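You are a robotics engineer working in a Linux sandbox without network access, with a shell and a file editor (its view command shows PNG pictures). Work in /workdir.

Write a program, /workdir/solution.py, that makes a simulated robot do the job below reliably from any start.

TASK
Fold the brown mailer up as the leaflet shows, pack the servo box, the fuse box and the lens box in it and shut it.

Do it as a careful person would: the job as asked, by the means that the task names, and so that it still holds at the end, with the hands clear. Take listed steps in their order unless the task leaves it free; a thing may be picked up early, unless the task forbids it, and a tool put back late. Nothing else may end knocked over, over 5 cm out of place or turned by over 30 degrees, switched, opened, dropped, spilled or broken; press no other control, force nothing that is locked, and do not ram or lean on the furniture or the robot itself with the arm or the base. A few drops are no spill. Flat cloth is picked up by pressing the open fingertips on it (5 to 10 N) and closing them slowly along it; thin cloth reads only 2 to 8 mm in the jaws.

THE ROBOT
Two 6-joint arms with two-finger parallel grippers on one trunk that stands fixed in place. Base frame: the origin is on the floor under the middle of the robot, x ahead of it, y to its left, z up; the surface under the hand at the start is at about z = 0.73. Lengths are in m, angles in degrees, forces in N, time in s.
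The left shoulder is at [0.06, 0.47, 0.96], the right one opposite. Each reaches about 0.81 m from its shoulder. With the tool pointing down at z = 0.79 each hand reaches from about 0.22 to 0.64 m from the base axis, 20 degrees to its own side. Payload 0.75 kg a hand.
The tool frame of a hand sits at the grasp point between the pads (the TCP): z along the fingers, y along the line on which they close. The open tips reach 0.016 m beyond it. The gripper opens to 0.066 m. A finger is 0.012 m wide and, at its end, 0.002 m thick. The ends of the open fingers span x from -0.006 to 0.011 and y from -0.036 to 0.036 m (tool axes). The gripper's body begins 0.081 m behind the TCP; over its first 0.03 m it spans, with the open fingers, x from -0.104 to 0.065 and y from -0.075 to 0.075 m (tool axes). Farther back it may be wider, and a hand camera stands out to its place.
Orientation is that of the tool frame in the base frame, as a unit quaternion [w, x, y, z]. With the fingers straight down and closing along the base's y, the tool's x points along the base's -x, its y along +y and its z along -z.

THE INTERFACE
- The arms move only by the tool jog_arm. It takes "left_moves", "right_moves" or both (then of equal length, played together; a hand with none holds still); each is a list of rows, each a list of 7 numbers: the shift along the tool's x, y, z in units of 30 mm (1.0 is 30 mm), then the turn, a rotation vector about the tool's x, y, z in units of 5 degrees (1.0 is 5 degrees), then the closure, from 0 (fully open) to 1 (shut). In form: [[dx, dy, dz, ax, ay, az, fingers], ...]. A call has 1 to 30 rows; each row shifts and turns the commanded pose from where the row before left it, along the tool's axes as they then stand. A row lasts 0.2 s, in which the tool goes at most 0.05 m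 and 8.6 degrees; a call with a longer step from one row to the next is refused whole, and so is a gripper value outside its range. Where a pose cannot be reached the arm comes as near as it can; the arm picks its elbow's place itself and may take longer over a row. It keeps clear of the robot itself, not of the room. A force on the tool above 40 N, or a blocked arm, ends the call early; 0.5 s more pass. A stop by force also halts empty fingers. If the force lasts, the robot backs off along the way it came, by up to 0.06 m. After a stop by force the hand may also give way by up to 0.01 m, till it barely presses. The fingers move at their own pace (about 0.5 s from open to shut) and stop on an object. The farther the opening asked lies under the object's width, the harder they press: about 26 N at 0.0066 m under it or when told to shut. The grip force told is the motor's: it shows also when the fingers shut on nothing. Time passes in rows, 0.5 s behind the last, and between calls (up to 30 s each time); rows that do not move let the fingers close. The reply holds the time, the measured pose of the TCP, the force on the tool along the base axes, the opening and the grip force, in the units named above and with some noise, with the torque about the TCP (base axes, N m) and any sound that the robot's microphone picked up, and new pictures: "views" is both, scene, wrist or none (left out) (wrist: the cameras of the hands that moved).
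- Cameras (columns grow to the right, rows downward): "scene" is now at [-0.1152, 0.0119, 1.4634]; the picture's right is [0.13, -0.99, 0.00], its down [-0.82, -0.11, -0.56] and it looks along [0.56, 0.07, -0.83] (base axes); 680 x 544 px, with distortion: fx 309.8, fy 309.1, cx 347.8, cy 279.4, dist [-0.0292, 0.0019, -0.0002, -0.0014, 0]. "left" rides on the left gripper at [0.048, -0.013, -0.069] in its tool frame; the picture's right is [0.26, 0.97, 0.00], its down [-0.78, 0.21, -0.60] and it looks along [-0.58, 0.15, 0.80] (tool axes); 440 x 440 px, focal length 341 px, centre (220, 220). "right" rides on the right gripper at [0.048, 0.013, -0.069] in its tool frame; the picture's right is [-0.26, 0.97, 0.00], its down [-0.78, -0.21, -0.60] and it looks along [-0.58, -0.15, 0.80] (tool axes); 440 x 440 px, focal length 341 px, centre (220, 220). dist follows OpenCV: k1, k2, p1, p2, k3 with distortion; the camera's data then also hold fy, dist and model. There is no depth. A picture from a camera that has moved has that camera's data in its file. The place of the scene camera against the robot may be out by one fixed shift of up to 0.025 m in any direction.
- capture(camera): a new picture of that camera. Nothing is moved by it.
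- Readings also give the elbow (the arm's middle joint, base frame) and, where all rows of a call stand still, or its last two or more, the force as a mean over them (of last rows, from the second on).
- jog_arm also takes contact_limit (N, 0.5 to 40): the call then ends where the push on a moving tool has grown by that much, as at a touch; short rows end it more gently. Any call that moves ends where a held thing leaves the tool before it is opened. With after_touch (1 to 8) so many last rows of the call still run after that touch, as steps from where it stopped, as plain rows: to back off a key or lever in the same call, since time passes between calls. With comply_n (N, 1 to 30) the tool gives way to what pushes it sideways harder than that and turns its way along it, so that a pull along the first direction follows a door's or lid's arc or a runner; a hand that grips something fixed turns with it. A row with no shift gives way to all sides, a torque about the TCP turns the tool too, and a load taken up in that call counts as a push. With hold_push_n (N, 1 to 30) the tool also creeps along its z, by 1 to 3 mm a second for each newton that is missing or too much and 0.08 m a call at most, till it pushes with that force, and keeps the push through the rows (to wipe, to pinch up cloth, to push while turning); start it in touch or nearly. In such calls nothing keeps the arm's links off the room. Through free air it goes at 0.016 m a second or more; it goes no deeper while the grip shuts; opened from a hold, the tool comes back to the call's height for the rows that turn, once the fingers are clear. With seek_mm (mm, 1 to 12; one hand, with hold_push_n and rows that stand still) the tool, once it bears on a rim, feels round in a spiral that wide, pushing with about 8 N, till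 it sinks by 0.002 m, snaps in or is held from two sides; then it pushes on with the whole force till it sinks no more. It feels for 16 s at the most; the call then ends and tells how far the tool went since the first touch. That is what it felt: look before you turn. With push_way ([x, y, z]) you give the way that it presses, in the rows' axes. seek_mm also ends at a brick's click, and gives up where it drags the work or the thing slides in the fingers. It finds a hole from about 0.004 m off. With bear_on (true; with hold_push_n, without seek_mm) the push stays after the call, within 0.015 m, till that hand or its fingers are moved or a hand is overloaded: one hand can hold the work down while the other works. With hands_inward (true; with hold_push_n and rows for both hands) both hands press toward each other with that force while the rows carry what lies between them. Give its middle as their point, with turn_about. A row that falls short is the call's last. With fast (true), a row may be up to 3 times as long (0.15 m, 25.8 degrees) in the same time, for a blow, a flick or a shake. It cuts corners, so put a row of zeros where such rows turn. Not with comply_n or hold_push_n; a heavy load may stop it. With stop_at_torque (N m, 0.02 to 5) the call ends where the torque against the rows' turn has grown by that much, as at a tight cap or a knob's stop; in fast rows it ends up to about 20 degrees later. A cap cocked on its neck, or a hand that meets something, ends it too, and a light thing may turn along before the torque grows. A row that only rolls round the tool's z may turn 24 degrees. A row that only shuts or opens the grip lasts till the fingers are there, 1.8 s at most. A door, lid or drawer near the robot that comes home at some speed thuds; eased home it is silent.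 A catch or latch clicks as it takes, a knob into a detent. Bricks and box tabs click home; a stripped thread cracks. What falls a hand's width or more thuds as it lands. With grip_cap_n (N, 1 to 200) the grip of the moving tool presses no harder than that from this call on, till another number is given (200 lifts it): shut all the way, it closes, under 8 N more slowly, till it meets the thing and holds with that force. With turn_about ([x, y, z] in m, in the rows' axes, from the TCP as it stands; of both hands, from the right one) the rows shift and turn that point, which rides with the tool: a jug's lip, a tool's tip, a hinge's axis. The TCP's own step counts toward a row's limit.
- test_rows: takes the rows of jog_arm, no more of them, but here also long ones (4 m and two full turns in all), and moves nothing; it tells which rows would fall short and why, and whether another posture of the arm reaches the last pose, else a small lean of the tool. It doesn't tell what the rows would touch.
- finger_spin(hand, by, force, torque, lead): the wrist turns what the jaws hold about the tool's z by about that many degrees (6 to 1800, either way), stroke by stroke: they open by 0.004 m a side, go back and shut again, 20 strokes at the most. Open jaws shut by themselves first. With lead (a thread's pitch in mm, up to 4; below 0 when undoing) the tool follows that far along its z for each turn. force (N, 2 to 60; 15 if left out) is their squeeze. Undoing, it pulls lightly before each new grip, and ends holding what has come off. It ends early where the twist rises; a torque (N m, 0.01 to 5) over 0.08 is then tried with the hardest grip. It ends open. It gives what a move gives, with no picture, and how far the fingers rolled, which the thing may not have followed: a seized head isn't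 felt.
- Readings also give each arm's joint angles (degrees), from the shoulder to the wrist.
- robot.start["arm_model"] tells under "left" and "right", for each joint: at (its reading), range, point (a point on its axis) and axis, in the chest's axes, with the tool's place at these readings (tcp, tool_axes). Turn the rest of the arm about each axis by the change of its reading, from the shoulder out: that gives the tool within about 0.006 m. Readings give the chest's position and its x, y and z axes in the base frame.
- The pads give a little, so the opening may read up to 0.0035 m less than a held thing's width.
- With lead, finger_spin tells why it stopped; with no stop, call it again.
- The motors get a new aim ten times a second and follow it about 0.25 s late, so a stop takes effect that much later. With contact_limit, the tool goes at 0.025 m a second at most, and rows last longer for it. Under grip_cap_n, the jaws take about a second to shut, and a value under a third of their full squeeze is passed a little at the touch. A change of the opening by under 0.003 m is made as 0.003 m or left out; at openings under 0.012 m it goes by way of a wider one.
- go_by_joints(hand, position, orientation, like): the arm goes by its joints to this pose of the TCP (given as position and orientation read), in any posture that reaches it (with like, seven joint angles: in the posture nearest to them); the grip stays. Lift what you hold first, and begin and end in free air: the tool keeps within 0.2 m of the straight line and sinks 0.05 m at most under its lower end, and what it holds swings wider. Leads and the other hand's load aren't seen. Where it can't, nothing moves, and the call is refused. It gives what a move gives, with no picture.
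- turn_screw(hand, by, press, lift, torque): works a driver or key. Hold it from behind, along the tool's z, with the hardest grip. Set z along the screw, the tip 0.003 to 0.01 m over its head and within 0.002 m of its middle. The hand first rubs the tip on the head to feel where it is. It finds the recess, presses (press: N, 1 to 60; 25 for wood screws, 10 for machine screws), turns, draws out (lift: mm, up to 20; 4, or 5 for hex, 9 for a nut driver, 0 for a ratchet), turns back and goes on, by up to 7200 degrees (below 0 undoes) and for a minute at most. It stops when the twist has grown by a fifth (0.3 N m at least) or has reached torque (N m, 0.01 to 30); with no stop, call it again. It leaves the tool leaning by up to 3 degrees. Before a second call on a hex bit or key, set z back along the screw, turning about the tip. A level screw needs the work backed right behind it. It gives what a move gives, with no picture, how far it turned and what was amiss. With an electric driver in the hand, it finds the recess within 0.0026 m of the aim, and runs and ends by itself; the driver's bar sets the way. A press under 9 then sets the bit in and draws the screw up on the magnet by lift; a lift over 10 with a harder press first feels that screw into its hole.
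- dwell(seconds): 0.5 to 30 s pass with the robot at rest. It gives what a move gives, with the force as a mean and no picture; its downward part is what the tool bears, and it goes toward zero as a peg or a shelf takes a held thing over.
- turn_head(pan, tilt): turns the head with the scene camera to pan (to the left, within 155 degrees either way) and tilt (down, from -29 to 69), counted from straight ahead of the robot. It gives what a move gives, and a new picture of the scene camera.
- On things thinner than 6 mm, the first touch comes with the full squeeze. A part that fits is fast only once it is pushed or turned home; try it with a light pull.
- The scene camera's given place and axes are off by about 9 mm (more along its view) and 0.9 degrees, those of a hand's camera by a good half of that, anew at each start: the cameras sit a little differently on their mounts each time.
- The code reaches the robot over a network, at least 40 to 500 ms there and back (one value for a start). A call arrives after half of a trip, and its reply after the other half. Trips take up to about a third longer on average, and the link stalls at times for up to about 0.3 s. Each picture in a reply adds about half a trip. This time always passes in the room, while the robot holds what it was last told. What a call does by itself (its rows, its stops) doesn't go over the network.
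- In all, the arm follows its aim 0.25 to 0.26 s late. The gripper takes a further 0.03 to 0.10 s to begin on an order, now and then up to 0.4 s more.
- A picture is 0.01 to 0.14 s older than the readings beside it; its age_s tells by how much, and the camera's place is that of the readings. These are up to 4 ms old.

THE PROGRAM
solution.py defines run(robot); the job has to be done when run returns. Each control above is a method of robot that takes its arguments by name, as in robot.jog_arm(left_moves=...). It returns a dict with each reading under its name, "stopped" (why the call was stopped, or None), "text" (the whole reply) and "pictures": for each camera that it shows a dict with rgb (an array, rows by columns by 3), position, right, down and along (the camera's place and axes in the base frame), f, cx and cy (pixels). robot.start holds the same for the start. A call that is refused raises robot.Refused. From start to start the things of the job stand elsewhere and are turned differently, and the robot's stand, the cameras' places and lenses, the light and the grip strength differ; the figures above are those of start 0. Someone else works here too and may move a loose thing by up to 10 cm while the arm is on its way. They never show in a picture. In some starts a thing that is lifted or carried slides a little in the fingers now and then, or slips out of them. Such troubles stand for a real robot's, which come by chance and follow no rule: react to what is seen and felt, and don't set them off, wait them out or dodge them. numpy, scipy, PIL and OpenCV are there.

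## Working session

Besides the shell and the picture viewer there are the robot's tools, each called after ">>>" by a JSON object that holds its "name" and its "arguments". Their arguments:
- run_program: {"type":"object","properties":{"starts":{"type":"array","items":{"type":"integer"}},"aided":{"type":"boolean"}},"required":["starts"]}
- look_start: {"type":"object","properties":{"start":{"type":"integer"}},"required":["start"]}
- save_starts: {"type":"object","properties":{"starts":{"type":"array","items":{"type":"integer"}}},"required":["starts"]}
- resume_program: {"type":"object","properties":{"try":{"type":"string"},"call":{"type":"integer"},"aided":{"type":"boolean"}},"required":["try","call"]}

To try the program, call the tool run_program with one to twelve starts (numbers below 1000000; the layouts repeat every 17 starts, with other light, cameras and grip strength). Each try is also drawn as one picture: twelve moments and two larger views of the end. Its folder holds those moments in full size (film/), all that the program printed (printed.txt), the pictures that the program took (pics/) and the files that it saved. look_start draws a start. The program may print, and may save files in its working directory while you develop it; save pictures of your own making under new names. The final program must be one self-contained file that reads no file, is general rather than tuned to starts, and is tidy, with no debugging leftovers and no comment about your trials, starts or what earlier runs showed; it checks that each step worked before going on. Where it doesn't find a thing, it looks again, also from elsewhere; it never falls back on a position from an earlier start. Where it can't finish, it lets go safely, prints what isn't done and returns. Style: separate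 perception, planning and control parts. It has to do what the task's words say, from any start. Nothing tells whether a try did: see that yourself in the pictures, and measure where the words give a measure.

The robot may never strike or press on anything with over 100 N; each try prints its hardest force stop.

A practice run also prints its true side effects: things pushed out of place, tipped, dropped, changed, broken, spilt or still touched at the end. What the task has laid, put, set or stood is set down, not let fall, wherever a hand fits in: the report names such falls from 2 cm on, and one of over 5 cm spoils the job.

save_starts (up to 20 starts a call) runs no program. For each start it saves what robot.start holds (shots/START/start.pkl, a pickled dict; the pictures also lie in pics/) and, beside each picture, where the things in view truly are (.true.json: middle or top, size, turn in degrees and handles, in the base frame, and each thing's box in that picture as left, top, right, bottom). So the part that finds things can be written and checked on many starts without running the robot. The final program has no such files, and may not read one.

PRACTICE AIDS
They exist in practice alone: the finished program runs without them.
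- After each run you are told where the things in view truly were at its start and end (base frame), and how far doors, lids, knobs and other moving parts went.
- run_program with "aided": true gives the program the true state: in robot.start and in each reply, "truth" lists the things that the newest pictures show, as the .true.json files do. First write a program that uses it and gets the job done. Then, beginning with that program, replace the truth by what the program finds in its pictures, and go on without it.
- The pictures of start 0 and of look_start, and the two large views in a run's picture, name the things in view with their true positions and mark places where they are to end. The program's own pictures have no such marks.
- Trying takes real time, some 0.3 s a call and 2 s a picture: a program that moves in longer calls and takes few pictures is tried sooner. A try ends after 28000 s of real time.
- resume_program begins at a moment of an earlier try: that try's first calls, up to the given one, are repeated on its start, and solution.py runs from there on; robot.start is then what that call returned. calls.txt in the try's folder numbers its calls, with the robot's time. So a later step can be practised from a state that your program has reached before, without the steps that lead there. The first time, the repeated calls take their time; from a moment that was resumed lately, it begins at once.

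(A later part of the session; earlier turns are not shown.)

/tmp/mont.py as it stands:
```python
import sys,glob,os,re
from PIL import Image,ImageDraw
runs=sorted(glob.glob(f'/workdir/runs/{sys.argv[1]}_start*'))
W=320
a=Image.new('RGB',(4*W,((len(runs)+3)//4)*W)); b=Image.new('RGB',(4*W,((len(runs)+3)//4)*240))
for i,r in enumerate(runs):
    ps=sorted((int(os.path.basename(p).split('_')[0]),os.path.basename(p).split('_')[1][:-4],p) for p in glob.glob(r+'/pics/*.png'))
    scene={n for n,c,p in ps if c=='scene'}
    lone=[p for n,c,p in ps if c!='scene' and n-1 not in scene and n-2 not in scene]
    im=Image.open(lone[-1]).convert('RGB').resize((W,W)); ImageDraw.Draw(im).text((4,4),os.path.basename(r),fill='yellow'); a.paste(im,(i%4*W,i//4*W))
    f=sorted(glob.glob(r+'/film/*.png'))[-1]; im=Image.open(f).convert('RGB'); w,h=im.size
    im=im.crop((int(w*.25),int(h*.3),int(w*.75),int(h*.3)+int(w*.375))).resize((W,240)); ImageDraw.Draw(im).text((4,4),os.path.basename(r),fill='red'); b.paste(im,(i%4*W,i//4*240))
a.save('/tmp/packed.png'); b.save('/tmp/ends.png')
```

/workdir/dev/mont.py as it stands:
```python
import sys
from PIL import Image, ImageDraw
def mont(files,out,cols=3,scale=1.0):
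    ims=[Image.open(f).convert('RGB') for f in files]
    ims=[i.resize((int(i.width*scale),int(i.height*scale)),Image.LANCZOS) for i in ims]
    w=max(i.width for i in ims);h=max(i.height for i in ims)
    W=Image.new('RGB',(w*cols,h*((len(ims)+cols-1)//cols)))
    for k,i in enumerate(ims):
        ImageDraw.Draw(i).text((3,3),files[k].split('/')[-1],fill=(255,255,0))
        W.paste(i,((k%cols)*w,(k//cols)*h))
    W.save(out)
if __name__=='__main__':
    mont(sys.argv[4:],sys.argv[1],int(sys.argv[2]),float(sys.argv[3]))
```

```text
truly, at the end (base frame, m): measuring glass middle [0.405, 0.48, 0.763], turned -70.0 degrees; hopper cover middle [0.3, 0.545, 0.742], turned -90.0 degrees; glass cradle middle [0.51, 0.485, 0.742], turned -90.0 degrees; clamp knob middle [0.28, 0.665, 0.741], turned -90.0 degrees; swing arm middle [0.359, 0.662, 0.741], turned -96.0 degrees; brown mailer left wall top middle [0.383, 0.106, 0.791], turned to 88.9 degrees (shut 90.0, open 0.0); brown mailer left outer wall middle [0.383, 0.109, 0.761], turned to 89.5 degrees (shut 90.0, open 0.0); brown mailer left inner wall middle [0.382, 0.102, 0.762], turned to 90.4 degrees (shut 90.0, open 0.0); brown mailer right wall top middle [0.375, -0.075, 0.79], turned to 91.8 degrees (shut 90.0, open 0.0); brown mailer left lid wing middle [0.383, 0.095, 0.767], turned to 96.0 degrees (shut 90.0, open 0.0); brown mailer right outer wall middle [0.375, -0.078, 0.761], turned to 89.5 degrees (shut 90.0, open 0.0); brown mailer right inner wall middle [0.375, -0.071, 0.761], turned to 87.5 degrees (shut 90.0, open 0.0); stand base middle [0.49, 0.655, 0.741], turned -90.0 degrees; brown mailer front wall middle [0.322, 0.018, 0.761], turned to 89.5 degrees (shut 90.0, open 0.0); brown mailer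 tuck flap middle [0.325, 0.018, 0.76], turned to 88.0 degrees (shut 90.0, open 0.0); brown mailer lid middle [0.38, 0.015, 0.788], turned to 91.5 degrees (shut 90.0, open 0.0)
truly, parts that move: brown mailer right outer wall turns from 90 (shut) to 0 (open) degrees: -0 at the start, -5.5 to 90.6 on the way, 89.5 at the end; brown mailer right wall top turns from 90 (shut) to 0 (open) degrees: 0 at the start, -1 to 98.2 on the way, 91.8 at the end; brown mailer right back ear turns from 90 (shut) to 0 (open) degrees: 0 at the start, -4.8 to 154.8 on the way, 89.5 at the end; brown mailer right inner wall turns from 90 (shut) to 0 (open) degrees: 0 at the start, 0 to 108 on the way, 87.5 at the end; brown mailer back wall turns from 90 (shut) to 0 (open) degrees: -0 at the start, -0.1 to 137.9 on the way, 90.9 at the end; brown mailer front wall turns from 90 (shut) to 0 (open) degrees: 0 at the start, 0 to 138.5 on the way, 89.5 at the end; brown mailer right lid wing turns from 90 (shut) to 0 (open) degrees: 0 at the start, 0 to 172 on the way, 96.3 at the end; brown mailer lid turns from 90 (shut) to 0 (open) degrees: -0 at the start, -1.7 to 91.5 on the way, 91.5 at the end
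The mailer is folded, packed and shut.

start 321: the program ran to its end; ended at 1787 s after 766 calls; force stops 0; side effects: none; picture: runs/111_start321/film.png
truly, at the start (base frame, m): brown mailer middle [0.23, 0.191, 0.731], turned -107.0 degrees; servo box middle [0.45, -0.067, 0.739], turned -84.0 degrees; brown mailer inside top [0.234, 0.19, 0.733], turned -107.0 degrees; fuse box middle [0.394, 0.412, 0.739], turned 25.0 degrees; lens box middle [0.439, 0.321, 0.739], turned -70.0 degrees; measuring glass middle [0.305, 0.48, 0.763], turned -70.0 degrees; brown mailer right lid wing middle [0.364, 0.042, 0.731], turned to 0.0 degrees (shut 90.0, open 0.0); brown mailer right back ear middle [0.278, 0.057, 0.731], turned to 0.0 degrees (shut 90.0, open 0.0); glass cradle middle [0.41, 0.485, 0.742], turned -90.0 degrees; brown mailer left inner wall middle [0.284, 0.371, 0.731], turned to 0.0 degrees (shut 90.0, open 0.0); brown mailer lid middle [0.393, 0.142, 0.731], turned to -0.0 degrees (shut 90.0, open 0.0); brown mailer back wall middle [0.313, 0.166, 0.731], turned to -0.0 degrees (shut 90.0, open 0.0); brown mailer right outer wall middle [0.195, 0.073, 0.731], turned to -0.0 degrees (shut 90.0, open 0.0); brown mailer left wall top middle [0.275, 0.34, 0.731], turned to 0.0 degrees (shut 90.0, open 0.0); brown mailer tuck flap middle [0.471, 0.118, 0.731], turned to -0.0 degrees (shut 90.0, open 0.0); brown mailer left outer wall middle [0.266, 0.309, 0.731], turned to -0.0 degrees (shut 90.0, open 0.0)
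truly, at the end (base frame, m): brown mailer middle [0.373, 0.022, 0.731], turned -92.0 degrees; measuring glass middle [0.305, 0.48, 0.763], turned -70.0 degrees; glass cradle middle [0.41, 0.485, 0.742], turned -90.0 degrees; swing arm middle [0.259, 0.662, 0.741], turned -96.0 degrees; brown mailer left wall top middle [0.377, 0.112, 0.791], turned to 90.1 degrees (shut 90.0, open 0.0); stand base middle [0.39, 0.655, 0.741], turned -90.0 degrees; brown mailer left outer wall middle [0.377, 0.115, 0.761], turned to 89.5 degrees (shut 90.0, open 0.0); brown mailer left inner wall middle [0.377, 0.108, 0.761], turned to 89.2 degrees (shut 90.0, open 0.0); brown mailer left lid wing middle [0.377, 0.101, 0.767], turned to 96.5 degrees (shut 90.0, open 0.0); brown mailer right wall top middle [0.369, -0.069, 0.79], turned to 92.2 degrees (shut 90.0, open 0.0); brown mailer right outer wall middle [0.369, -0.072, 0.761], turned to 89.5 degrees (shut 90.0, open 0.0); brown mailer right inner wall middle [0.369, -0.065, 0.761], turned to 87.1 degrees (shut 90.0, open 0.0); parcel tape roll middle [0.63, 0.34, 0.754], turned 90.0 degrees; bean stand leaflet middle [0.599, 0.655, 0.863], turned -90.0 degrees; chalk box middle [0.57, -0.182, 0.742], turned -86.0 degrees; brown mailer front wall middle [0.316, 0.024, 0.761], turned to 89.4 degrees (shut 90.0, open 0.0)
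truly, parts that move: brown mailer right lid wing turns from 90 (shut) to 0 (open) degrees: 0 at the start, 0 to 172 on the way, 96.7 at the end; brown mailer right back ear turns from 90 (shut) to 0 (open) degrees: 0 at the start, -1.5 to 151.9 on the way, 89.5 at the end; brown mailer left inner wall turns from 90 (shut) to 0 (open) degrees: 0 at the start, 0 to 109 on the way, 89.2 at the end; brown mailer lid turns from 90 (shut) to 0 (open) degrees: -0 at the start, -2.5 to 91.5 on the way, 91.4 at the end; brown mailer back wall turns from 90 (shut) to 0 (open) degrees: -0 at the start, -0.1 to 135.5 on the way, 91 at the end; brown mailer right outer wall turns from 90 (shut) to 0 (open) degrees: -0 at the start, -3.9 to 90.6 on the way, 89.5 at the end; brown mailer left wall top turns from 90 (shut) to 0 (open) degrees: 0 at the start, -0.3 to 98.1 on the way, 90.1 at the end; brown mailer tuck flap turns from 90 (shut) to 0 (open) degrees: -0 at the start, -0 to 110.2 on the way, 88.1 at the end
The mailer is folded, packed and shut.

start 322: the program ran to its end; ended at 1879 s after 812 calls; force stops 0; side effects: none; picture: runs/111_start322/film.png
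truly, at the start (base frame, m): brown mailer middle [0.257, 0.007, 0.731], turned -92.0 degrees; servo box middle [0.429, -0.212, 0.739], turned -114.0 degrees; brown mailer inside top [0.261, 0.007, 0.733], turned -92.0 degrees; fuse box middle [0.345, 0.297, 0.739], turned -47.0 degrees; lens box middle [0.426, 0.232, 0.739], turned 159.0 degrees; measuring glass middle [0.355, 0.38, 0.763], turned -70.0 degrees; brown mailer right back ear middle [0.336, -0.111, 0.731], turned to 0.0 degrees (shut 90.0, open 0.0); brown mailer back wall middle [0.343, 0.003, 0.731], turned to -0.0 degrees (shut 90.0, open 0.0); brown mailer right lid wing middle [0.423, -0.104, 0.731], turned to 0.0 degrees (shut 90.0, open 0.0); brown mailer left inner wall middle [0.265, 0.195, 0.731], turned to 0.0 degrees (shut 90.0, open 0.0); glass cradle middle [0.46, 0.385, 0.742], turned -90.0 degrees; brown mailer lid middle [0.427, 0.0, 0.731], turned to -0.0 degrees (shut 90.0, open 0.0); brown mailer right outer wall middle [0.251, -0.116, 0.731], turned to -0.0 degrees (shut 90.0, open 0.0); brown mailer left wall top middle [0.263, 0.163, 0.731], turned to 0.0 degrees (shut 90.0, open 0.0); brown mailer right wall top middle [0.25, -0.149, 0.731], turned to 0.0 degrees (shut 90.0, open 0.0); brown mailer left back ear middle [0.346, 0.118, 0.731], turned to 0.0 degrees (shut 90.0, open 0.0)
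truly, at the end (base frame, m): brown mailer middle [0.375, -0.034, 0.731], turned -90.0 degrees; servo box middle [0.38, -0.067, 0.742], turned 2.0 degrees; brown mailer inside top [0.379, -0.034, 0.733], turned -90.0 degrees; fuse box middle [0.398, -0.006, 0.742], turned 89.0 degrees; lens box middle [0.357, -0.007, 0.742], turned 90.0 degrees; measuring glass middle [0.355, 0.38, 0.763], turned -70.0 degrees; hopper cover middle [0.25, 0.445, 0.742], turned -90.0 degrees; clamp knob middle [0.23, 0.565, 0.741], turned -90.0 degrees; swing arm middle [0.309, 0.562, 0.741], turned -96.0 degrees; glass cradle middle [0.46, 0.385, 0.742], turned -90.0 degrees; stand base middle [0.44, 0.555, 0.741], turned -90.0 degrees; brown mailer right wall top middle [0.375, -0.124, 0.791], turned to 88.7 degrees (shut 90.0, open 0.0); brown mailer right outer wall middle [0.375, -0.128, 0.761], turned to 89.5 degrees (shut 90.0, open 0.0); brown mailer right inner wall middle [0.375, -0.121, 0.762], turned to 90.6 degrees (shut 90.0, open 0.0); brown mailer right lid wing middle [0.376, -0.114, 0.767], turned to 96.6 degrees (shut 90.0, open 0.0); brown mailer right back ear middle [0.407, -0.124, 0.759], turned to 89.5 degrees (shut 90.0, open 0.0)
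truly, parts that move: brown mailer right back ear turns from 90 (shut) to 0 (open) degrees: 0 at the start, -1.2 to 151.5 on the way, 89.5 at the end; brown mailer back wall turns from 90 (shut) to 0 (open) degrees: -0 at the start, -0.1 to 137.1 on the way, 90.9 at the end; brown mailer right lid wing turns from 90 (shut) to 0 (open) degrees: 0 at the start, -22.9 to 172 on the way, 96.6 at the end; brown mailer left inner wall turns from 90 (shut) to 0 (open) degrees: 0 at the start, 0 to 110.2 on the way, 88.4 at the end; brown mailer lid turns from 90 (shut) to 0 (open) degrees: -0 at the start, -1.2 to 91.5 on the way, 91.5 at the end; brown mailer right outer wall turns from 90 (shut) to 0 (open) degrees: -0 at the start, -0.1 to 91.7 on the way, 89.5 at the end; brown mailer left wall top turns from 90 (shut) to 0 (open) degrees: 0 at the start, -0.4 to 98.2 on the way, 90.9 at the end; brown mailer right wall top turns from 90 (shut) to 0 (open) degrees: 0 at the start, -0.3 to 98.1 on the way, 88.7 at the end
The mailer is folded, packed and shut.

start 323: the program ran to its end; ended at 1543 s after 654 calls; force stops 0; side effects: none; picture: runs/111_start323/film.png
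truly, at the start (base frame, m): brown mailer middle [0.343, 0.106, 0.731], turned -91.0 degrees; servo box middle [0.516, -0.097, 0.739], turned -16.0 degrees; brown mailer inside top [0.347, 0.106, 0.733], turned -91.0 degrees; fuse box middle [0.496, 0.279, 0.739], turned 172.0 degrees; lens box middle [0.447, 0.362, 0.739], turned -115.0 degrees; brown mailer right outer wall middle [0.341, -0.017, 0.731], turned to -0.0 degrees (shut 90.0, open 0.0); brown mailer right wall top middle [0.34, -0.05, 0.731], turned to 0.0 degrees (shut 90.0, open 0.0); brown mailer right inner wall middle [0.34, -0.082, 0.731], turned to 0.0 degrees (shut 90.0, open 0.0); brown mailer right back ear middle [0.426, -0.01, 0.731], turned to 0.0 degrees (shut 90.0, open 0.0); brown mailer right front ear middle [0.256, -0.008, 0.731], turned to -0.0 degrees (shut 90.0, open 0.0); brown mailer back wall middle [0.429, 0.105, 0.731], turned to -0.0 degrees (shut 90.0, open 0.0); brown mailer front wall middle [0.257, 0.107, 0.731], turned to 0.0 degrees (shut 90.0, open 0.0); brown mailer right lid wing middle [0.512, 0.0, 0.731], turned to 0.0 degrees (shut 90.0, open 0.0); measuring glass middle [0.405, 0.48, 0.763], turned -70.0 degrees; brown mailer lid middle [0.513, 0.104, 0.731], turned to -0.0 degrees (shut 90.0, open 0.0); brown mailer left inner wall middle [0.345, 0.294, 0.731], turned to 0.0 degrees (shut 90.0, open 0.0)
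truly, at the end (base frame, m): brown mailer middle [0.386, 0.018, 0.731], turned -91.0 degrees; servo box middle [0.588, -0.018, 0.739], turned 79.0 degrees; brown mailer inside top [0.39, 0.018, 0.733], turned -91.0 degrees; fuse box middle [0.494, 0.29, 0.739], turned 0.0 degrees; lens box middle [0.447, 0.362, 0.739], turned -115.0 degrees; measuring glass middle [0.405, 0.48, 0.763], turned -70.0 degrees; hopper cover middle [0.3, 0.545, 0.742], turned -90.0 degrees; glass cradle middle [0.51, 0.485, 0.742], turned -90.0 degrees; clamp knob middle [0.28, 0.665, 0.741], turned -90.0 degrees; brown mailer left lid wing middle [0.445, 0.12, 0.846], turned to 1.5 degrees (shut 90.0, open 0.0); brown mailer left wall top middle [0.388, 0.108, 0.791], turned to 89.0 degrees (shut 90.0, open 0.0); swing arm middle [0.359, 0.662, 0.741], turned -96.0 degrees; brown mailer left outer wall middle [0.388, 0.111, 0.761], turned to 89.5 degrees (shut 90.0, open 0.0); brown mailer right lid wing middle [0.442, -0.087, 0.846], turned to 0.4 degrees (shut 90.0, open 0.0); brown mailer left inner wall middle [0.387, 0.104, 0.762], turned to 90.3 degrees (shut 90.0, open 0.0); brown mailer right wall top middle [0.384, -0.072, 0.79], turned to 94.2 degrees (shut 90.0, open 0.0)
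truly, parts that move: brown mailer right outer wall turns from 90 (shut) to 0 (open) degrees: -0 at the start, -2.1 to 90.7 on the way, 89.5 at the end; brown mailer right wall top turns from 90 (shut) to 0 (open) degrees: 0 at the start, -0.7 to 98.6 on the way, 94.2 at the end; brown mailer right inner wall turns from 90 (shut) to 0 (open) degrees: 0 at the start, 0 to 106.7 on the way, 85.1 at the end; brown mailer right back ear turns from 90 (shut) to 0 (open) degrees: 0 at the start, -5.3 to 153 on the way, 89.5 at the end; brown mailer right front ear turns from 90 (shut) to 0 (open) degrees: -0 at the start, -4.3 to 163.3 on the way, 89.6 at the end; brown mailer back wall turns from 90 (shut) to 0 (open) degrees: -0 at the start, -0.1 to 138.2 on the way, 89.4 at the end; brown mailer front wall turns from 90 (shut) to 0 (open) degrees: 0 at the start, 0 to 137.8 on the way, 89.4 at the end; brown mailer right lid wing turns from 90 (shut) to 0 (open) degrees: 0 at the start, 0 to 0.8 on the way, 0.4 at the end
While trying to pack the servo box: no free place for the servo box.
While trying to pack the servo box: no free place for the servo box.
While trying to pack the servo box: no free place for the servo box.
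While trying to pack the servo box: no free place for the servo box.
While trying to pack the servo box: no free place for the servo box.
Stopped: could not pack the servo box. Not done: pack the boxes; bend the tuck and the wings; shut the lid.
```

```bash
cd /workdir; cmp solution.py /tmp/final_v3.py && echo same; python3 /tmp/mont.py 111; cat src/h_layout.py
```

```text
same


def work_places(bay):
    """Where the mailer is to lie (x, y, yaw): while it is flat, and once its back wall is up.

    That is a little to one side, since the hand on that side has to reach right across it.
    """
    y = np.clip(0.02 if bay.right > -0.3 else -0.02, bay.right + 0.245, bay.left - 0.33)
    return vec(min(0.28, bay.far - 0.29), y, 0), vec(0.38, y, 0)


def hand_for(y):
    return "left" if y > 0 else "right"


def supposed(belief, place, folds=()):
    """The belief with the mailer at another place and, where given, with other folds."""
    other = belief.copy()
    other.x[POSE] = place
    for name in folds:
        other.x[FOLD[name]] = np.radians(folds[name])
    return other


def lies_at(belief, place, distance, degrees):
    off = belief.x[POSE] - place
    return np.hypot(*off[:2]) < distance and abs(off[2]) < np.radians(degrees)


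def tow_holds(belief, hand):
    spots = [(hand + " outer", 0, 135), (hand + " outer", 40, 135), (hand + " outer", 20, 132), (hand + " outer", 0, 122),
             (hand + " back ear", 86, 118), (hand + " wing", 175, 105), ("lid", 190, 55), ("back", 86, 55), ("floor", 0, 55)]
    return [TowHold(*spot, angles) for spot in spots if all(abs(belief.fold(name)) < 4 for name in lineage(spot[0]))
            for angles in ((32, 0, -90), (25, 0, 0), (15, 15, 90), (25, 25, -90), (15, -15, 90), (20, 10, 0))]


def tow_plan(belief, obstacles_with, place):
    """A hold on the mailer for each hand, and how far toward a place they can tow it."""
    def poses(hand, hold):
        return [above(towing_pose(belief, hand, hold))] + [towing_pose(step, hand, hold) for step in way]

    def fits(hand, hold):
        return all(around[hand].room_at(pose, table=False) > 7 * MM
                   for around, pose in zip(obstacles[:1] + obstacles, poses(hand, hold)))

    def apart(holds):
        return all(cKDTree(body_cloud(left)).query(body_cloud(right))[0].min() > 0.03
                   for left, right in zip(*map(poses, SIDE, holds)))

    start = belief.x[POSE]
    for share in (1, 0.5, 0.25):
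        way = [supposed(belief, start + k * share * (place - start)) for k in (0, 0.25, 0.5, 0.75, 1)]
        obstacles = [obstacles_with(belief=step) for step in way]
        options = [[hold for hold in tow_holds(belief, hand) if fits(hand, hold)] for hand in SIDE]
        for holds in itertools.product(*options):
            if apart(holds):
                return dict(zip(SIDE, holds)), way[-1].x[POSE]
    raise NoWay("the hands cannot reach the mailer to tow it")


FLAT_WORK_ROOM = ((-30, 30, -245, 245), (150, 218, 130, 245))  # rectangles of u and v; v counts toward the lead hand
UPRIGHT_WORK_ROOM = ((-170, 62, -225, 225), (-110, 100, -172, 172), (-25, 65, -260, 260))


def lead_hand(bay):
    """The hand that reaches best over the middle of the work."""
    return hand_for(work_places(bay)[0][1])


def work_room(bay, place, rectangles):
    """The outlines of the room that the hands need on the table round the mailer."""
    scale = vec(1, SIDE[lead_hand(bay)]) * MM
    return [place[:2] + np.array([(u0, v0), (u1, v0), (u1, v1), (u0, v1)]) * scale for u0, u1, v0, v1 in rectangles]


def swept_room(belief, place):
    """The outlines that the mailer's low panels pass through on the way to a place."""
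    return [outline[:, :2] for step in np.linspace(belief.x[POSE], place, 12)
            for outline in panel_outlines(supposed(belief, step).frames()).values()
            if outline[:, 2].min() < TABLE + 0.025]


class Zones:
    """Parts of the table that are to be free of boxes."""

    def __init__(self, outlines):
        self.grid = TableMap(2 * MM, (0, -0.6), (0.8, 1.3))
        free = np.ones(self.grid.places.shape[:2], np.uint8)
        for outline in outlines:
            cv2.fillPoly(free, [self.cells(outline)[:, ::-1].astype(np.int32)], 0)
        self.distance = cv2.distanceTransform(free, cv2.DIST_L2, 5) * self.grid.cell

    def cells(self, points):
        return np.round((points[:, :2] - self.grid.places[0, 0]) / self.grid.cell).astype(int)

    def gap(self, box):
        return self.distance[tuple(self.cells(box_rim(box)).T)].min()


def box_rim(box):
    shares = np.array([(a, b, 0) for a in (-0.5, -0.25, 0, 0.25, 0.5) for b in (-0.5, 0, 0.5)])
    return box.place + (shares * BOX_SIZE[box.name]) @ rot(Z, box.yaw).T


Grasp = namedtuple("Grasp", "hand quarter tilt")  # with an even quarter turn the jaws span the box's width
GRASPS = list(itertools.starmap(Grasp, itertools.product(SIDE, range(4), (0, 10, 18, 26, -12, -24))))
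HOVER = 0.07
SLOTS = {"servo": (6, -32, 0), "fuse": (26, 25, 90), "lens": (-19, 25, 90)}  # u, v, yaw
OPEN_BOX = {"front": 90, "back": 90, **{f"{side} {part}": 90 for side in SIDE
                                        for part in ("front ear", "back ear", "outer", "top", "inner")}}


def grasp_width(box, grasp):
    return BOX_SIZE[box.name][1 - grasp.quarter % 2]


def grasp_pose(box, grasp, play=18):
    """The hand round a box with its jaws `play` millimetres wider than the box."""
    axes = rot(Z, box.yaw + 90 * grasp.quarter) @ DOWN @ rot(Y, grasp.tilt)
    return at_tip(box.place + 7 * MM * Z, axes, grip_for(grasp_width(box, grasp) / MM + play))


def hover_pose(box, grasp):
    """From where the hand's camera looks at a box that it is to grip or has set down."""
    pose = grasp_pose(box, grasp)
    return shifted(pose, -HOVER * pose.axes[:, 2])


def way_in(box, grasp, inside):
    """From where a box is lowered to its place, and to where the hand backs off."""
    pose = grasp_pose(box, grasp, 5)
    return shifted(pose, -0.085 * pose.axes[:, 2] if inside else 0.03 * Z)


def slot(belief, name):
    u, v, yaw = SLOTS[name]
    return Box(name, belief.point(u, v, CARD / MM), np.degrees(belief.x[2]) + yaw)


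def is_packed(belief, box):
    """Whether a box stands in the mailer, clear of where the tuck and the wings go."""
    return np.all(np.abs((box_rim(box) - belief.point(6, 0, 0)) @ belief.axes[:, :2]) < vec(52, 74) * MM)


def rated_grasps(box, obstacles, grasps=GRASPS):
    """The grasps that fit round a box where it stands, each with the room that it has."""
    rated = {}
    for grasp in grasps:
        pose = grasp_pose(box, grasp)
        room = min(obstacles[grasp.hand].room_at(stop, table=False) for stop in (pose, shifted(pose, 0.03 * Z), hover_pose(box, grasp)))
        if room > 4 * MM:
            rated[grasp] = min(room, (FULL_OPENING - grasp_width(box, grasp)) / 2)
    return rated


def best_transfer(grasps, target, obstacles, inside):
    """Of some rated grasps, the one with the most room for setting the box down at a target: (grasp, target) or None.

    The target may come back turned by half a turn.
    """
    best, most = None, 2 * MM
    for (grasp, room), half_turn in itertools.product(grasps.items(), (0, 180)):
        turned = target._replace(yaw=target.yaw + half_turn)
        for pose in (grasp_pose(turned, grasp, 5), way_in(turned, grasp, inside)):
            room = min(room, 0.02, obstacles[grasp.hand].room_at(pose, table=False)) if room > most else room
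        if room > most:
            best, most = (grasp, turned), room
    return best


def parking_plan(box, grasps, bay, obstacles, zones, later, target, packing_obstacles):
    """A grasp and a place outside some zones for a box, or None.

    Near places are preferred, those outside the zones `later`, and those from which one grasp takes the box to its target.
    """
    packing = [grasp for grasp in GRASPS if best_transfer({grasp: 1}, target, packing_obstacles, True)]
    places = [Box(box.name, vec(x, y, TABLE), yaw) for x in np.arange(bay.far - 0.03, 0.22, -0.0125)
              for y in np.arange(bay.right + 0.032, bay.left - 0.02, 0.0125) for yaw in (0, 90, 45, 135)]
    costed = [(np.linalg.norm(place.place - box.place) + 0.3 * bool(later and later.gap(place) < 6 * MM), place)
              for place in places if within_bay(bay, box_rim(place)) and zones.gap(place) > 6 * MM]
    best, least = None, np.inf
    for cost, place in sorted(costed, key=lambda item: item[0]):
        if cost < min(least, 0.75) and abs(place.place[1] - box.place[1]) < 0.3:
            cost += 0 if rated_grasps(place, packing_obstacles, packing) else 0.2 if later else np.inf
            transfer = cost < least and best_transfer(grasps, place, obstacles, False)
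            if transfer:
                best, least = transfer, cost
    return best


def within_bay(bay, points):
    return np.all((points[:, :2] > (0.2, bay.right + 0.012)) & (points[:, :2] < (bay.far - 0.008, bay.left)))
```

View /workdir/runs/111_start323/film.png

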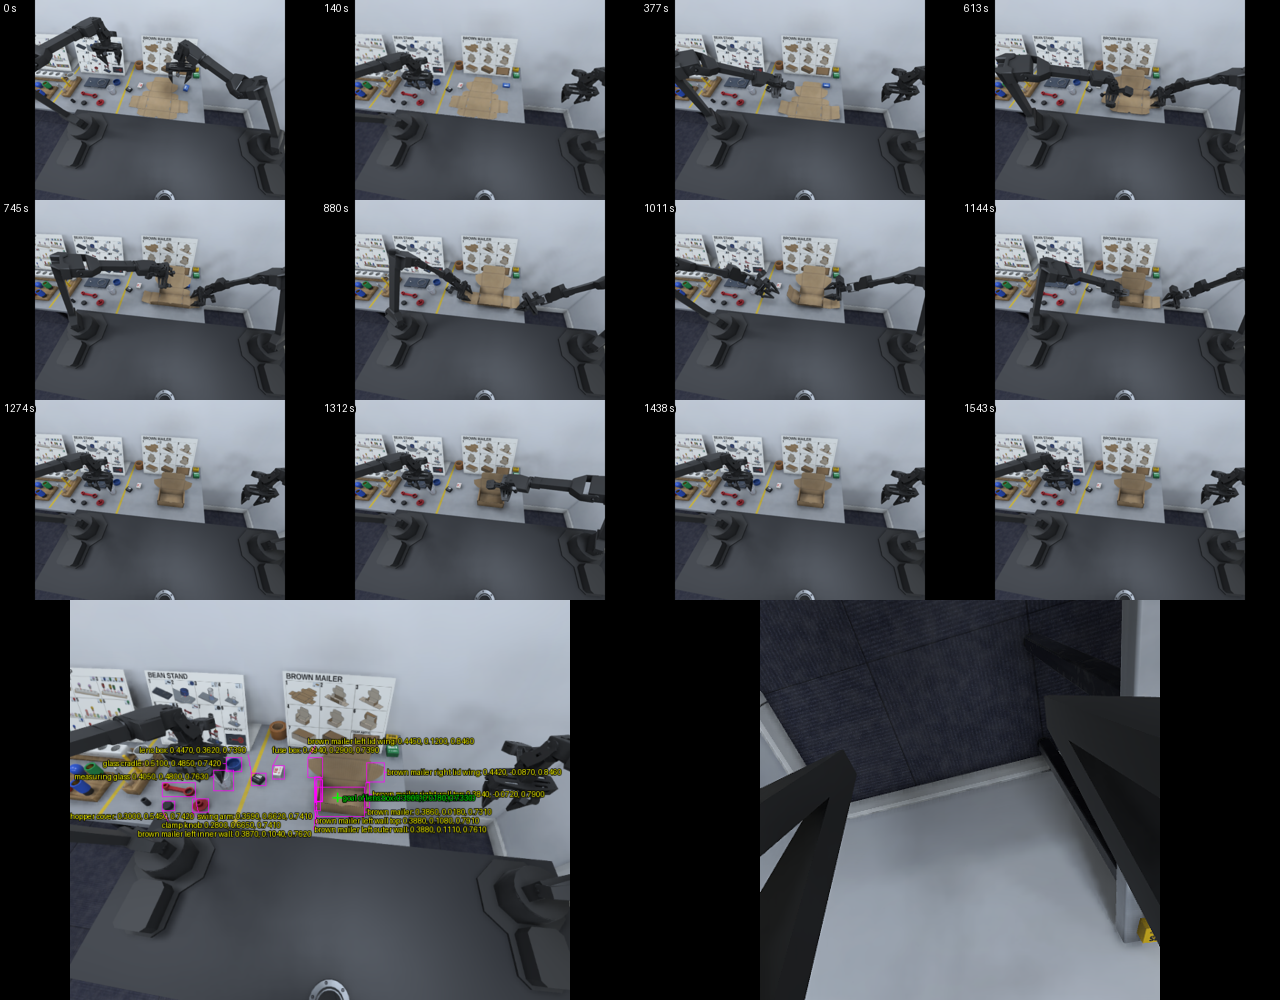

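```bash
cd /workdir; cmp solution.py /tmp/final_v3.py && echo same; ls runs | tail -15; wc -l solution.py
```

```text
same
108_start311
109_start121
110_start121
111_start312
111_start313
111_start314
111_start315
111_start316
111_start317
111_start318
111_start319
111_start320
111_start321
111_start322
111_start323
2788 solution.py
```

View /tmp/packed.png

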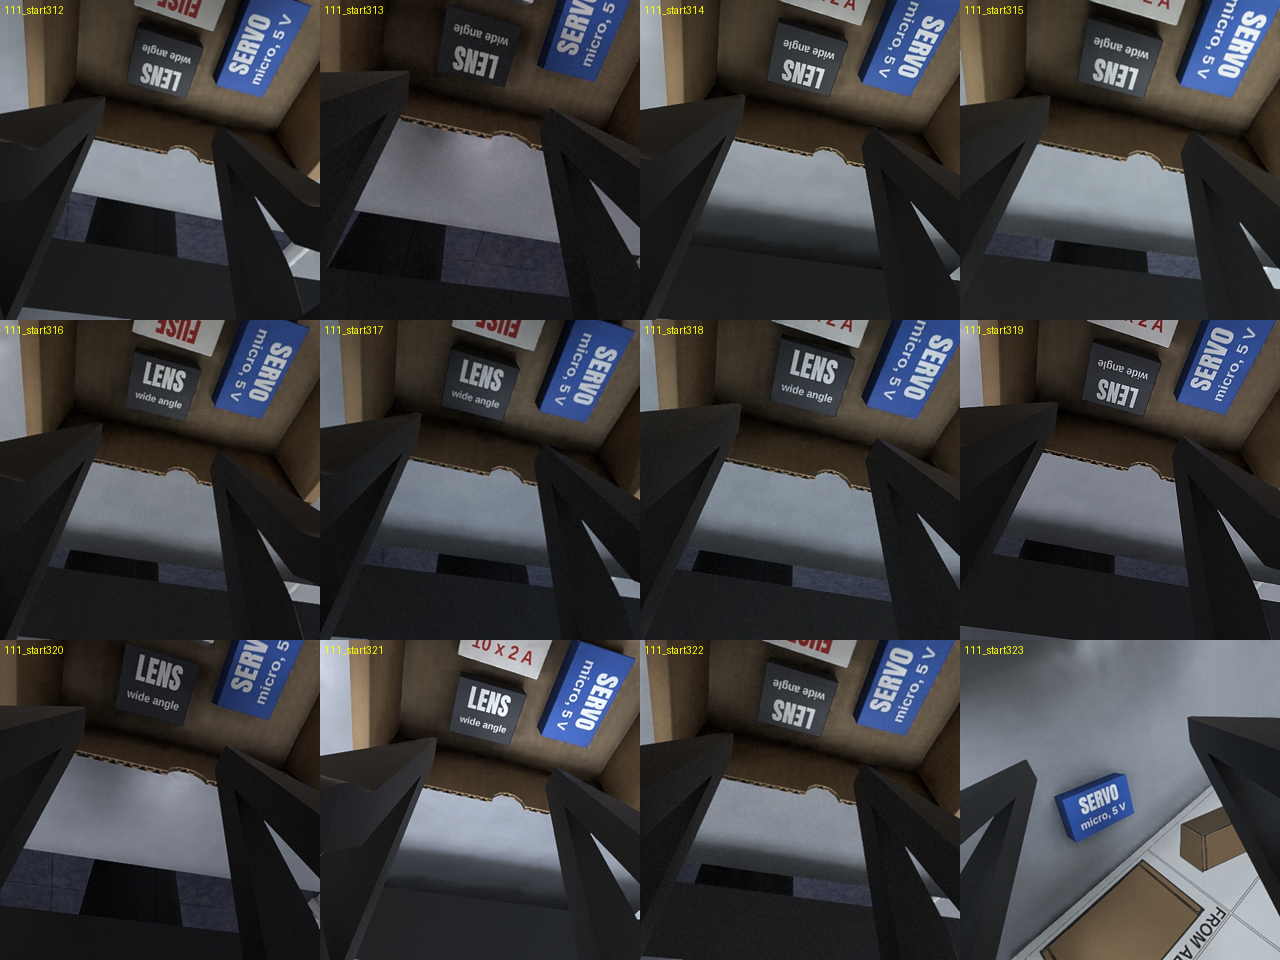

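View /tmp/ends.png

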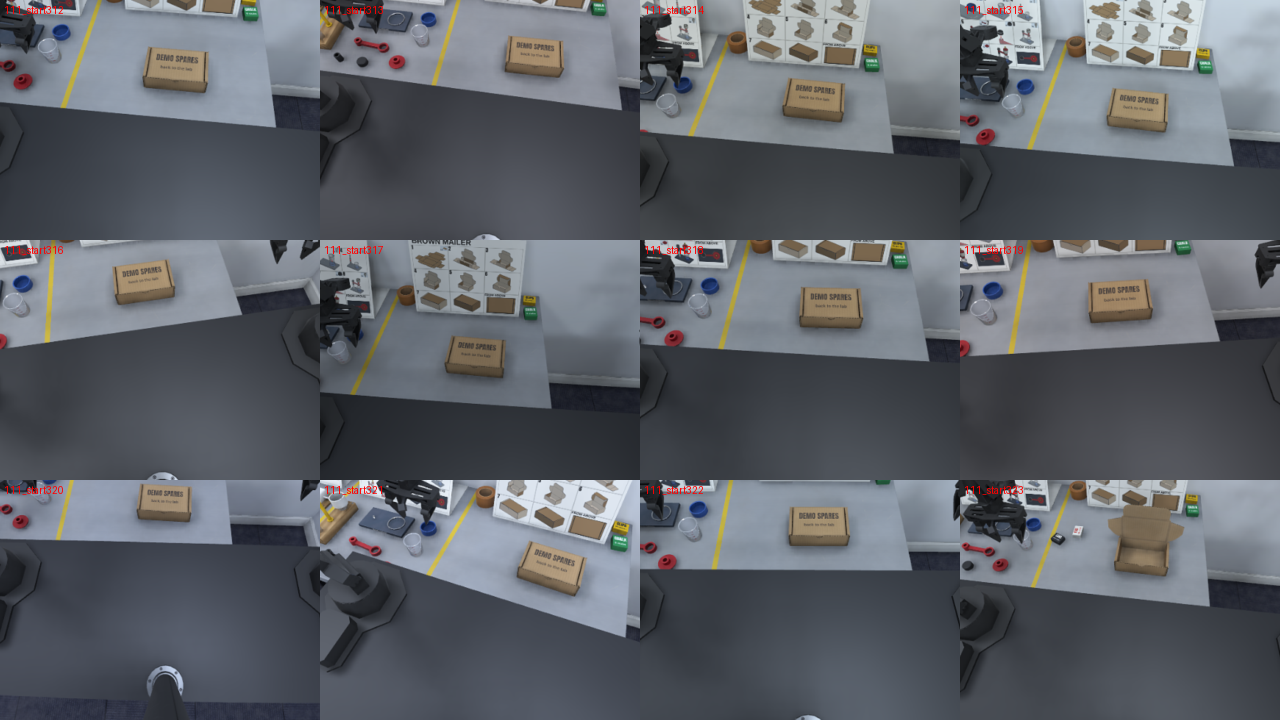

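```bash
cd /workdir; ls runs/111_start313 runs/111_start313/pics | head -120 | tr '\n' ' '; echo; cat runs/111_start323/printed.txt | head -60; echo; grep -n "def " src/*.py | grep -i -E "pack|park|drag|clear|plan|free|place" 
```

```text
runs/111_start313: calls.txt film film.png pics printed.txt solution.py  runs/111_start313/pics: 000_left.json 000_left.png 000_right.json 000_right.png 000_scene.json 000_scene.png 003_scene.json 003_scene.png 006_scene.json 006_scene.png 007_left.json 007_left.png 009_scene.json 009_scene.png 010_left.json 010_left.png 013_scene.json 013_scene.png 014_left.json 014_left.png 016_scene.json 016_scene.png 017_left.json 017_left.png 020_scene.json 020_scene.png 021_left.json 021_left.png 023_scene.json 023_scene.png 024_left.json 024_left.png 030_scene.json 030_scene.png 031_right.json 031_right.png 033_scene.json 033_scene.png 034_right.json 034_right.png 036_scene.json 036_scene.png 037_right.json 037_right.png 039_scene.json 039_scene.png 040_right.json 040_right.png 042_scene.json 042_scene.png 043_right.json 043_right.png 045_scene.json 045_scene.png 046_right.json 046_right.png 050_scene.json 050_scene.png 051_scene.json 051_scene.png 052_scene.json 052_scene.png 054_right.json 054_right.png 057_scene.json 057_scene.png 059_left.json 059_left.png 062_scene.json 062_scene.png 064_left.json 064_left.png 068_right.json 068_right.png 082_right.json 082_right.png 086_scene.json 086_scene.png 087_left.json 087_left.png 094_scene.json 094_scene.png 095_right.json 095_right.png 109_scene.json 109_scene.png 110_left.json 110_left.png 111_right.json 111_right.png 112_scene.json 112_scene.png 114_left.json 114_left.png 116_left.json 116_left.png 122_scene.json 122_scene.png 123_left.json 123_left.png 130_scene.json 130_scene.png 131_right.json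 131_right.png 144_scene.json 144_scene.png 145_left.json 145_left.png 146_right.json 146_right.png 148_scene.json 
While trying to pack the servo box: no free place for the servo box.
While trying to pack the servo box: no free place for the servo box.
While trying to pack the servo box: no free place for the servo box.
While trying to pack the servo box: no free place for the servo box.
While trying to pack the servo box: no free place for the servo box.
Stopped: could not pack the servo box. Not done: pack the boxes; bend the tuck and the wings; shut the lid.

src/f_plan.py:6:def attitude(hand, lean, pitch=0, spin=0):
src/f_plan.py:16:def home(hand):
src/f_plan.py:21:def above(pose, back=0.06):
src/f_plan.py:25:def swung(pose, pivot, axis, degrees):
src/f_plan.py:30:def off_table(pose, height=4 * MM):
src/f_plan.py:34:def between_keys(keys, at):
src/f_plan.py:39:def finger_cloud(pose, finger=0):
src/f_plan.py:44:def body_cloud(pose):
src/f_plan.py:48:def distance_map(outline):
src/f_plan.py:60:def beside_panel(name, flat):
src/f_plan.py:67:def panel_gap(frames, name, points):
src/f_plan.py:77:def reachable_joints(hand, pose):
src/f_plan.py:82:def arm_cloud(hand, joints, grip):
src/f_plan.py:91:def box_cloud(box):
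src/f_plan.py:97:def room_gap(bay, points):
src/f_plan.py:104:    def corner(beside, over):
src/f_plan.py:115:def panel_outlines(frames):
src/f_plan.py:126:    def __init__(self, hand, shapes, bay, others, load=()):
src/f_plan.py:132:    def gap(self, joints, grip, table=True):
src/f_plan.py:139:    def room_at(self, pose, table=True):
src/f_plan.py:145:def joint_line(start, end, step=np.radians(6)):
src/f_plan.py:149:def waypoints(belief, hand):
src/f_plan.py:156:def plan_route(obstacles, start, goal, places):
src/f_plan.py:170:    def cost(a, b):
src/f_plan.py:173:    def free(a, b):
src/f_plan.py:202:def line_of_sight(hand):
src/f_plan.py:207:def camera_pose(hand, target, distance, axes):
src/f_plan.py:212:def vantage_near(obstacles, target, distance, lean, pitch, spin, room=0.04):
src/f_plan.py:220:def best_vantages(belief, obstacles, view, hinges, earlier):
src/h_layout.py:3:def work_places(bay):
src/h_layout.py:16:def supposed(belief, place, folds=()):
src/h_layout.py:25:def lies_at(belief, place, distance, degrees):
src/h_layout.py:37:def tow_plan(belief, obstacles_with, place):
src/h_layout.py:70:def work_room(bay, place, rectangles):
src/h_layout.py:76:def swept_room(belief, place):
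src/h_layout.py:140:def is_packed(belief, box):
src/h_layout.py:171:def parking_plan(box, grasps, bay, obstacles, zones, later, target, packing_obstacles):
src/m_skills.py:72:    def approach(self, hand, plan, back=0.06):
src/m_skills.py:158:    def bear_on(self, hand, plan, force, finger=0, back=0.06):
src/m_skills.py:179:    def tow(self, place):
src/m_skills.py:233:    def standing_height(self, place):
src/m_skills.py:379:    def park(self, names, zones, later=None):
src/n_job.py:159:    def put_in_place(self):
src/n_job.py:169:    def keep_in_place(self, hand):
src/n_job.py:396:    def drag(self, place):
src/n_job.py:430:    def pack(self, name):
src/n_job.py:440:    def pack_boxes(self):
```

```bash
cd /workdir; cat /tmp/mont.py; ls src; wc -l src/*; ls runs/111_start323/pics | head -40 | tr '\n' ' '; head -40 runs/111_start323/calls.txt | cut -c1-200
```

```text
import sys,glob,os,re
from PIL import Image,ImageDraw
runs=sorted(glob.glob(f'/workdir/runs/{sys.argv[1]}_start*'))
W=320
a=Image.new('RGB',(4*W,((len(runs)+3)//4)*W)); b=Image.new('RGB',(4*W,((len(runs)+3)//4)*240))
for i,r in enumerate(runs):
    ps=sorted((int(os.path.basename(p).split('_')[0]),os.path.basename(p).split('_')[1][:-4],p) for p in glob.glob(r+'/pics/*.png'))
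    scene={n for n,c,p in ps if c=='scene'}
    lone=[p for n,c,p in ps if c!='scene' and n-1 not in scene and n-2 not in scene]
    im=Image.open(lone[-1]).convert('RGB').resize((W,W)); ImageDraw.Draw(im).text((4,4),os.path.basename(r),fill='yellow'); a.paste(im,(i%4*W,i//4*W))
    f=sorted(glob.glob(r+'/film/*.png'))[-1]; im=Image.open(f).convert('RGB'); w,h=im.size
    im=im.crop((int(w*.25),int(h*.3),int(w*.75),int(h*.3)+int(w*.375))).resize((W,240)); ImageDraw.Draw(im).text((4,4),os.path.basename(r),fill='red'); b.paste(im,(i%4*W,i//4*240))
a.save('/tmp/packed.png'); b.save('/tmp/ends.png')
a_geom.py
b_model.py
c_belief.py
d_table.py
f_plan.py
g_poses.py
h_layout.py
k_control.py
m_skills.py
n_job.py
   171 src/a_geom.py
   119 src/b_model.py
   491 src/c_belief.py
    91 src/d_table.py
   238 src/f_plan.py
   272 src/g_poses.py
   192 src/h_layout.py
   207 src/k_control.py
   397 src/m_skills.py
   610 src/n_job.py
  2788 total
000_left.json 000_left.png 000_right.json 000_right.png 000_scene.json 000_scene.png 003_scene.json 003_scene.png 005_scene.json 005_scene.png 006_left.json 006_left.png 008_scene.json 008_scene.png 009_left.json 009_left.png 012_scene.json 012_scene.png 013_left.json 013_left.png 015_scene.json 015_scene.png 016_left.json 016_left.png 018_scene.json 018_scene.png 019_left.json 019_left.png 022_scene.json 022_scene.png 023_left.json 023_left.png 028_scene.json 028_scene.png 029_right.json 029_right.png 031_scene.json 031_scene.png 032_right.json 032_right.png 1 1.6 s go_by_joints
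2 4.2 s go_by_joints
3 4.3 s capture
4 8.8 s jog_arm
5 8.9 s capture
6 9.0 s capture
7 12.9 s jog_arm
8 12.9 s capture
9 13.1 s capture
10 19.0 s jog_arm
11 19.1 s capture
12 19.3 s capture
13 23.8 s jog_arm
14 23.9 s capture
15 24.1 s capture
16 28.6 s jog_arm
17 28.6 s capture
18 28.8 s capture
19 34.1 s jog_arm
20 34.2 s capture
21 34.4 s capture
22 39.8 s jog_arm
23 46.2 s jog_arm
24 46.3 s capture
25 46.5 s capture
26 50.2 s jog_arm
27 50.3 s capture
28 50.5 s capture
29 54.9 s jog_arm
30 55.0 s capture
31 55.2 s capture
32 59.4 s jog_arm
33 59.5 s capture
34 59.6 s capture
35 63.9 s jog_arm
36 64.0 s capture
37 64.1 s capture
38 68.4 s jog_arm
39 68.5 s capture
40 68.6 s capture
```

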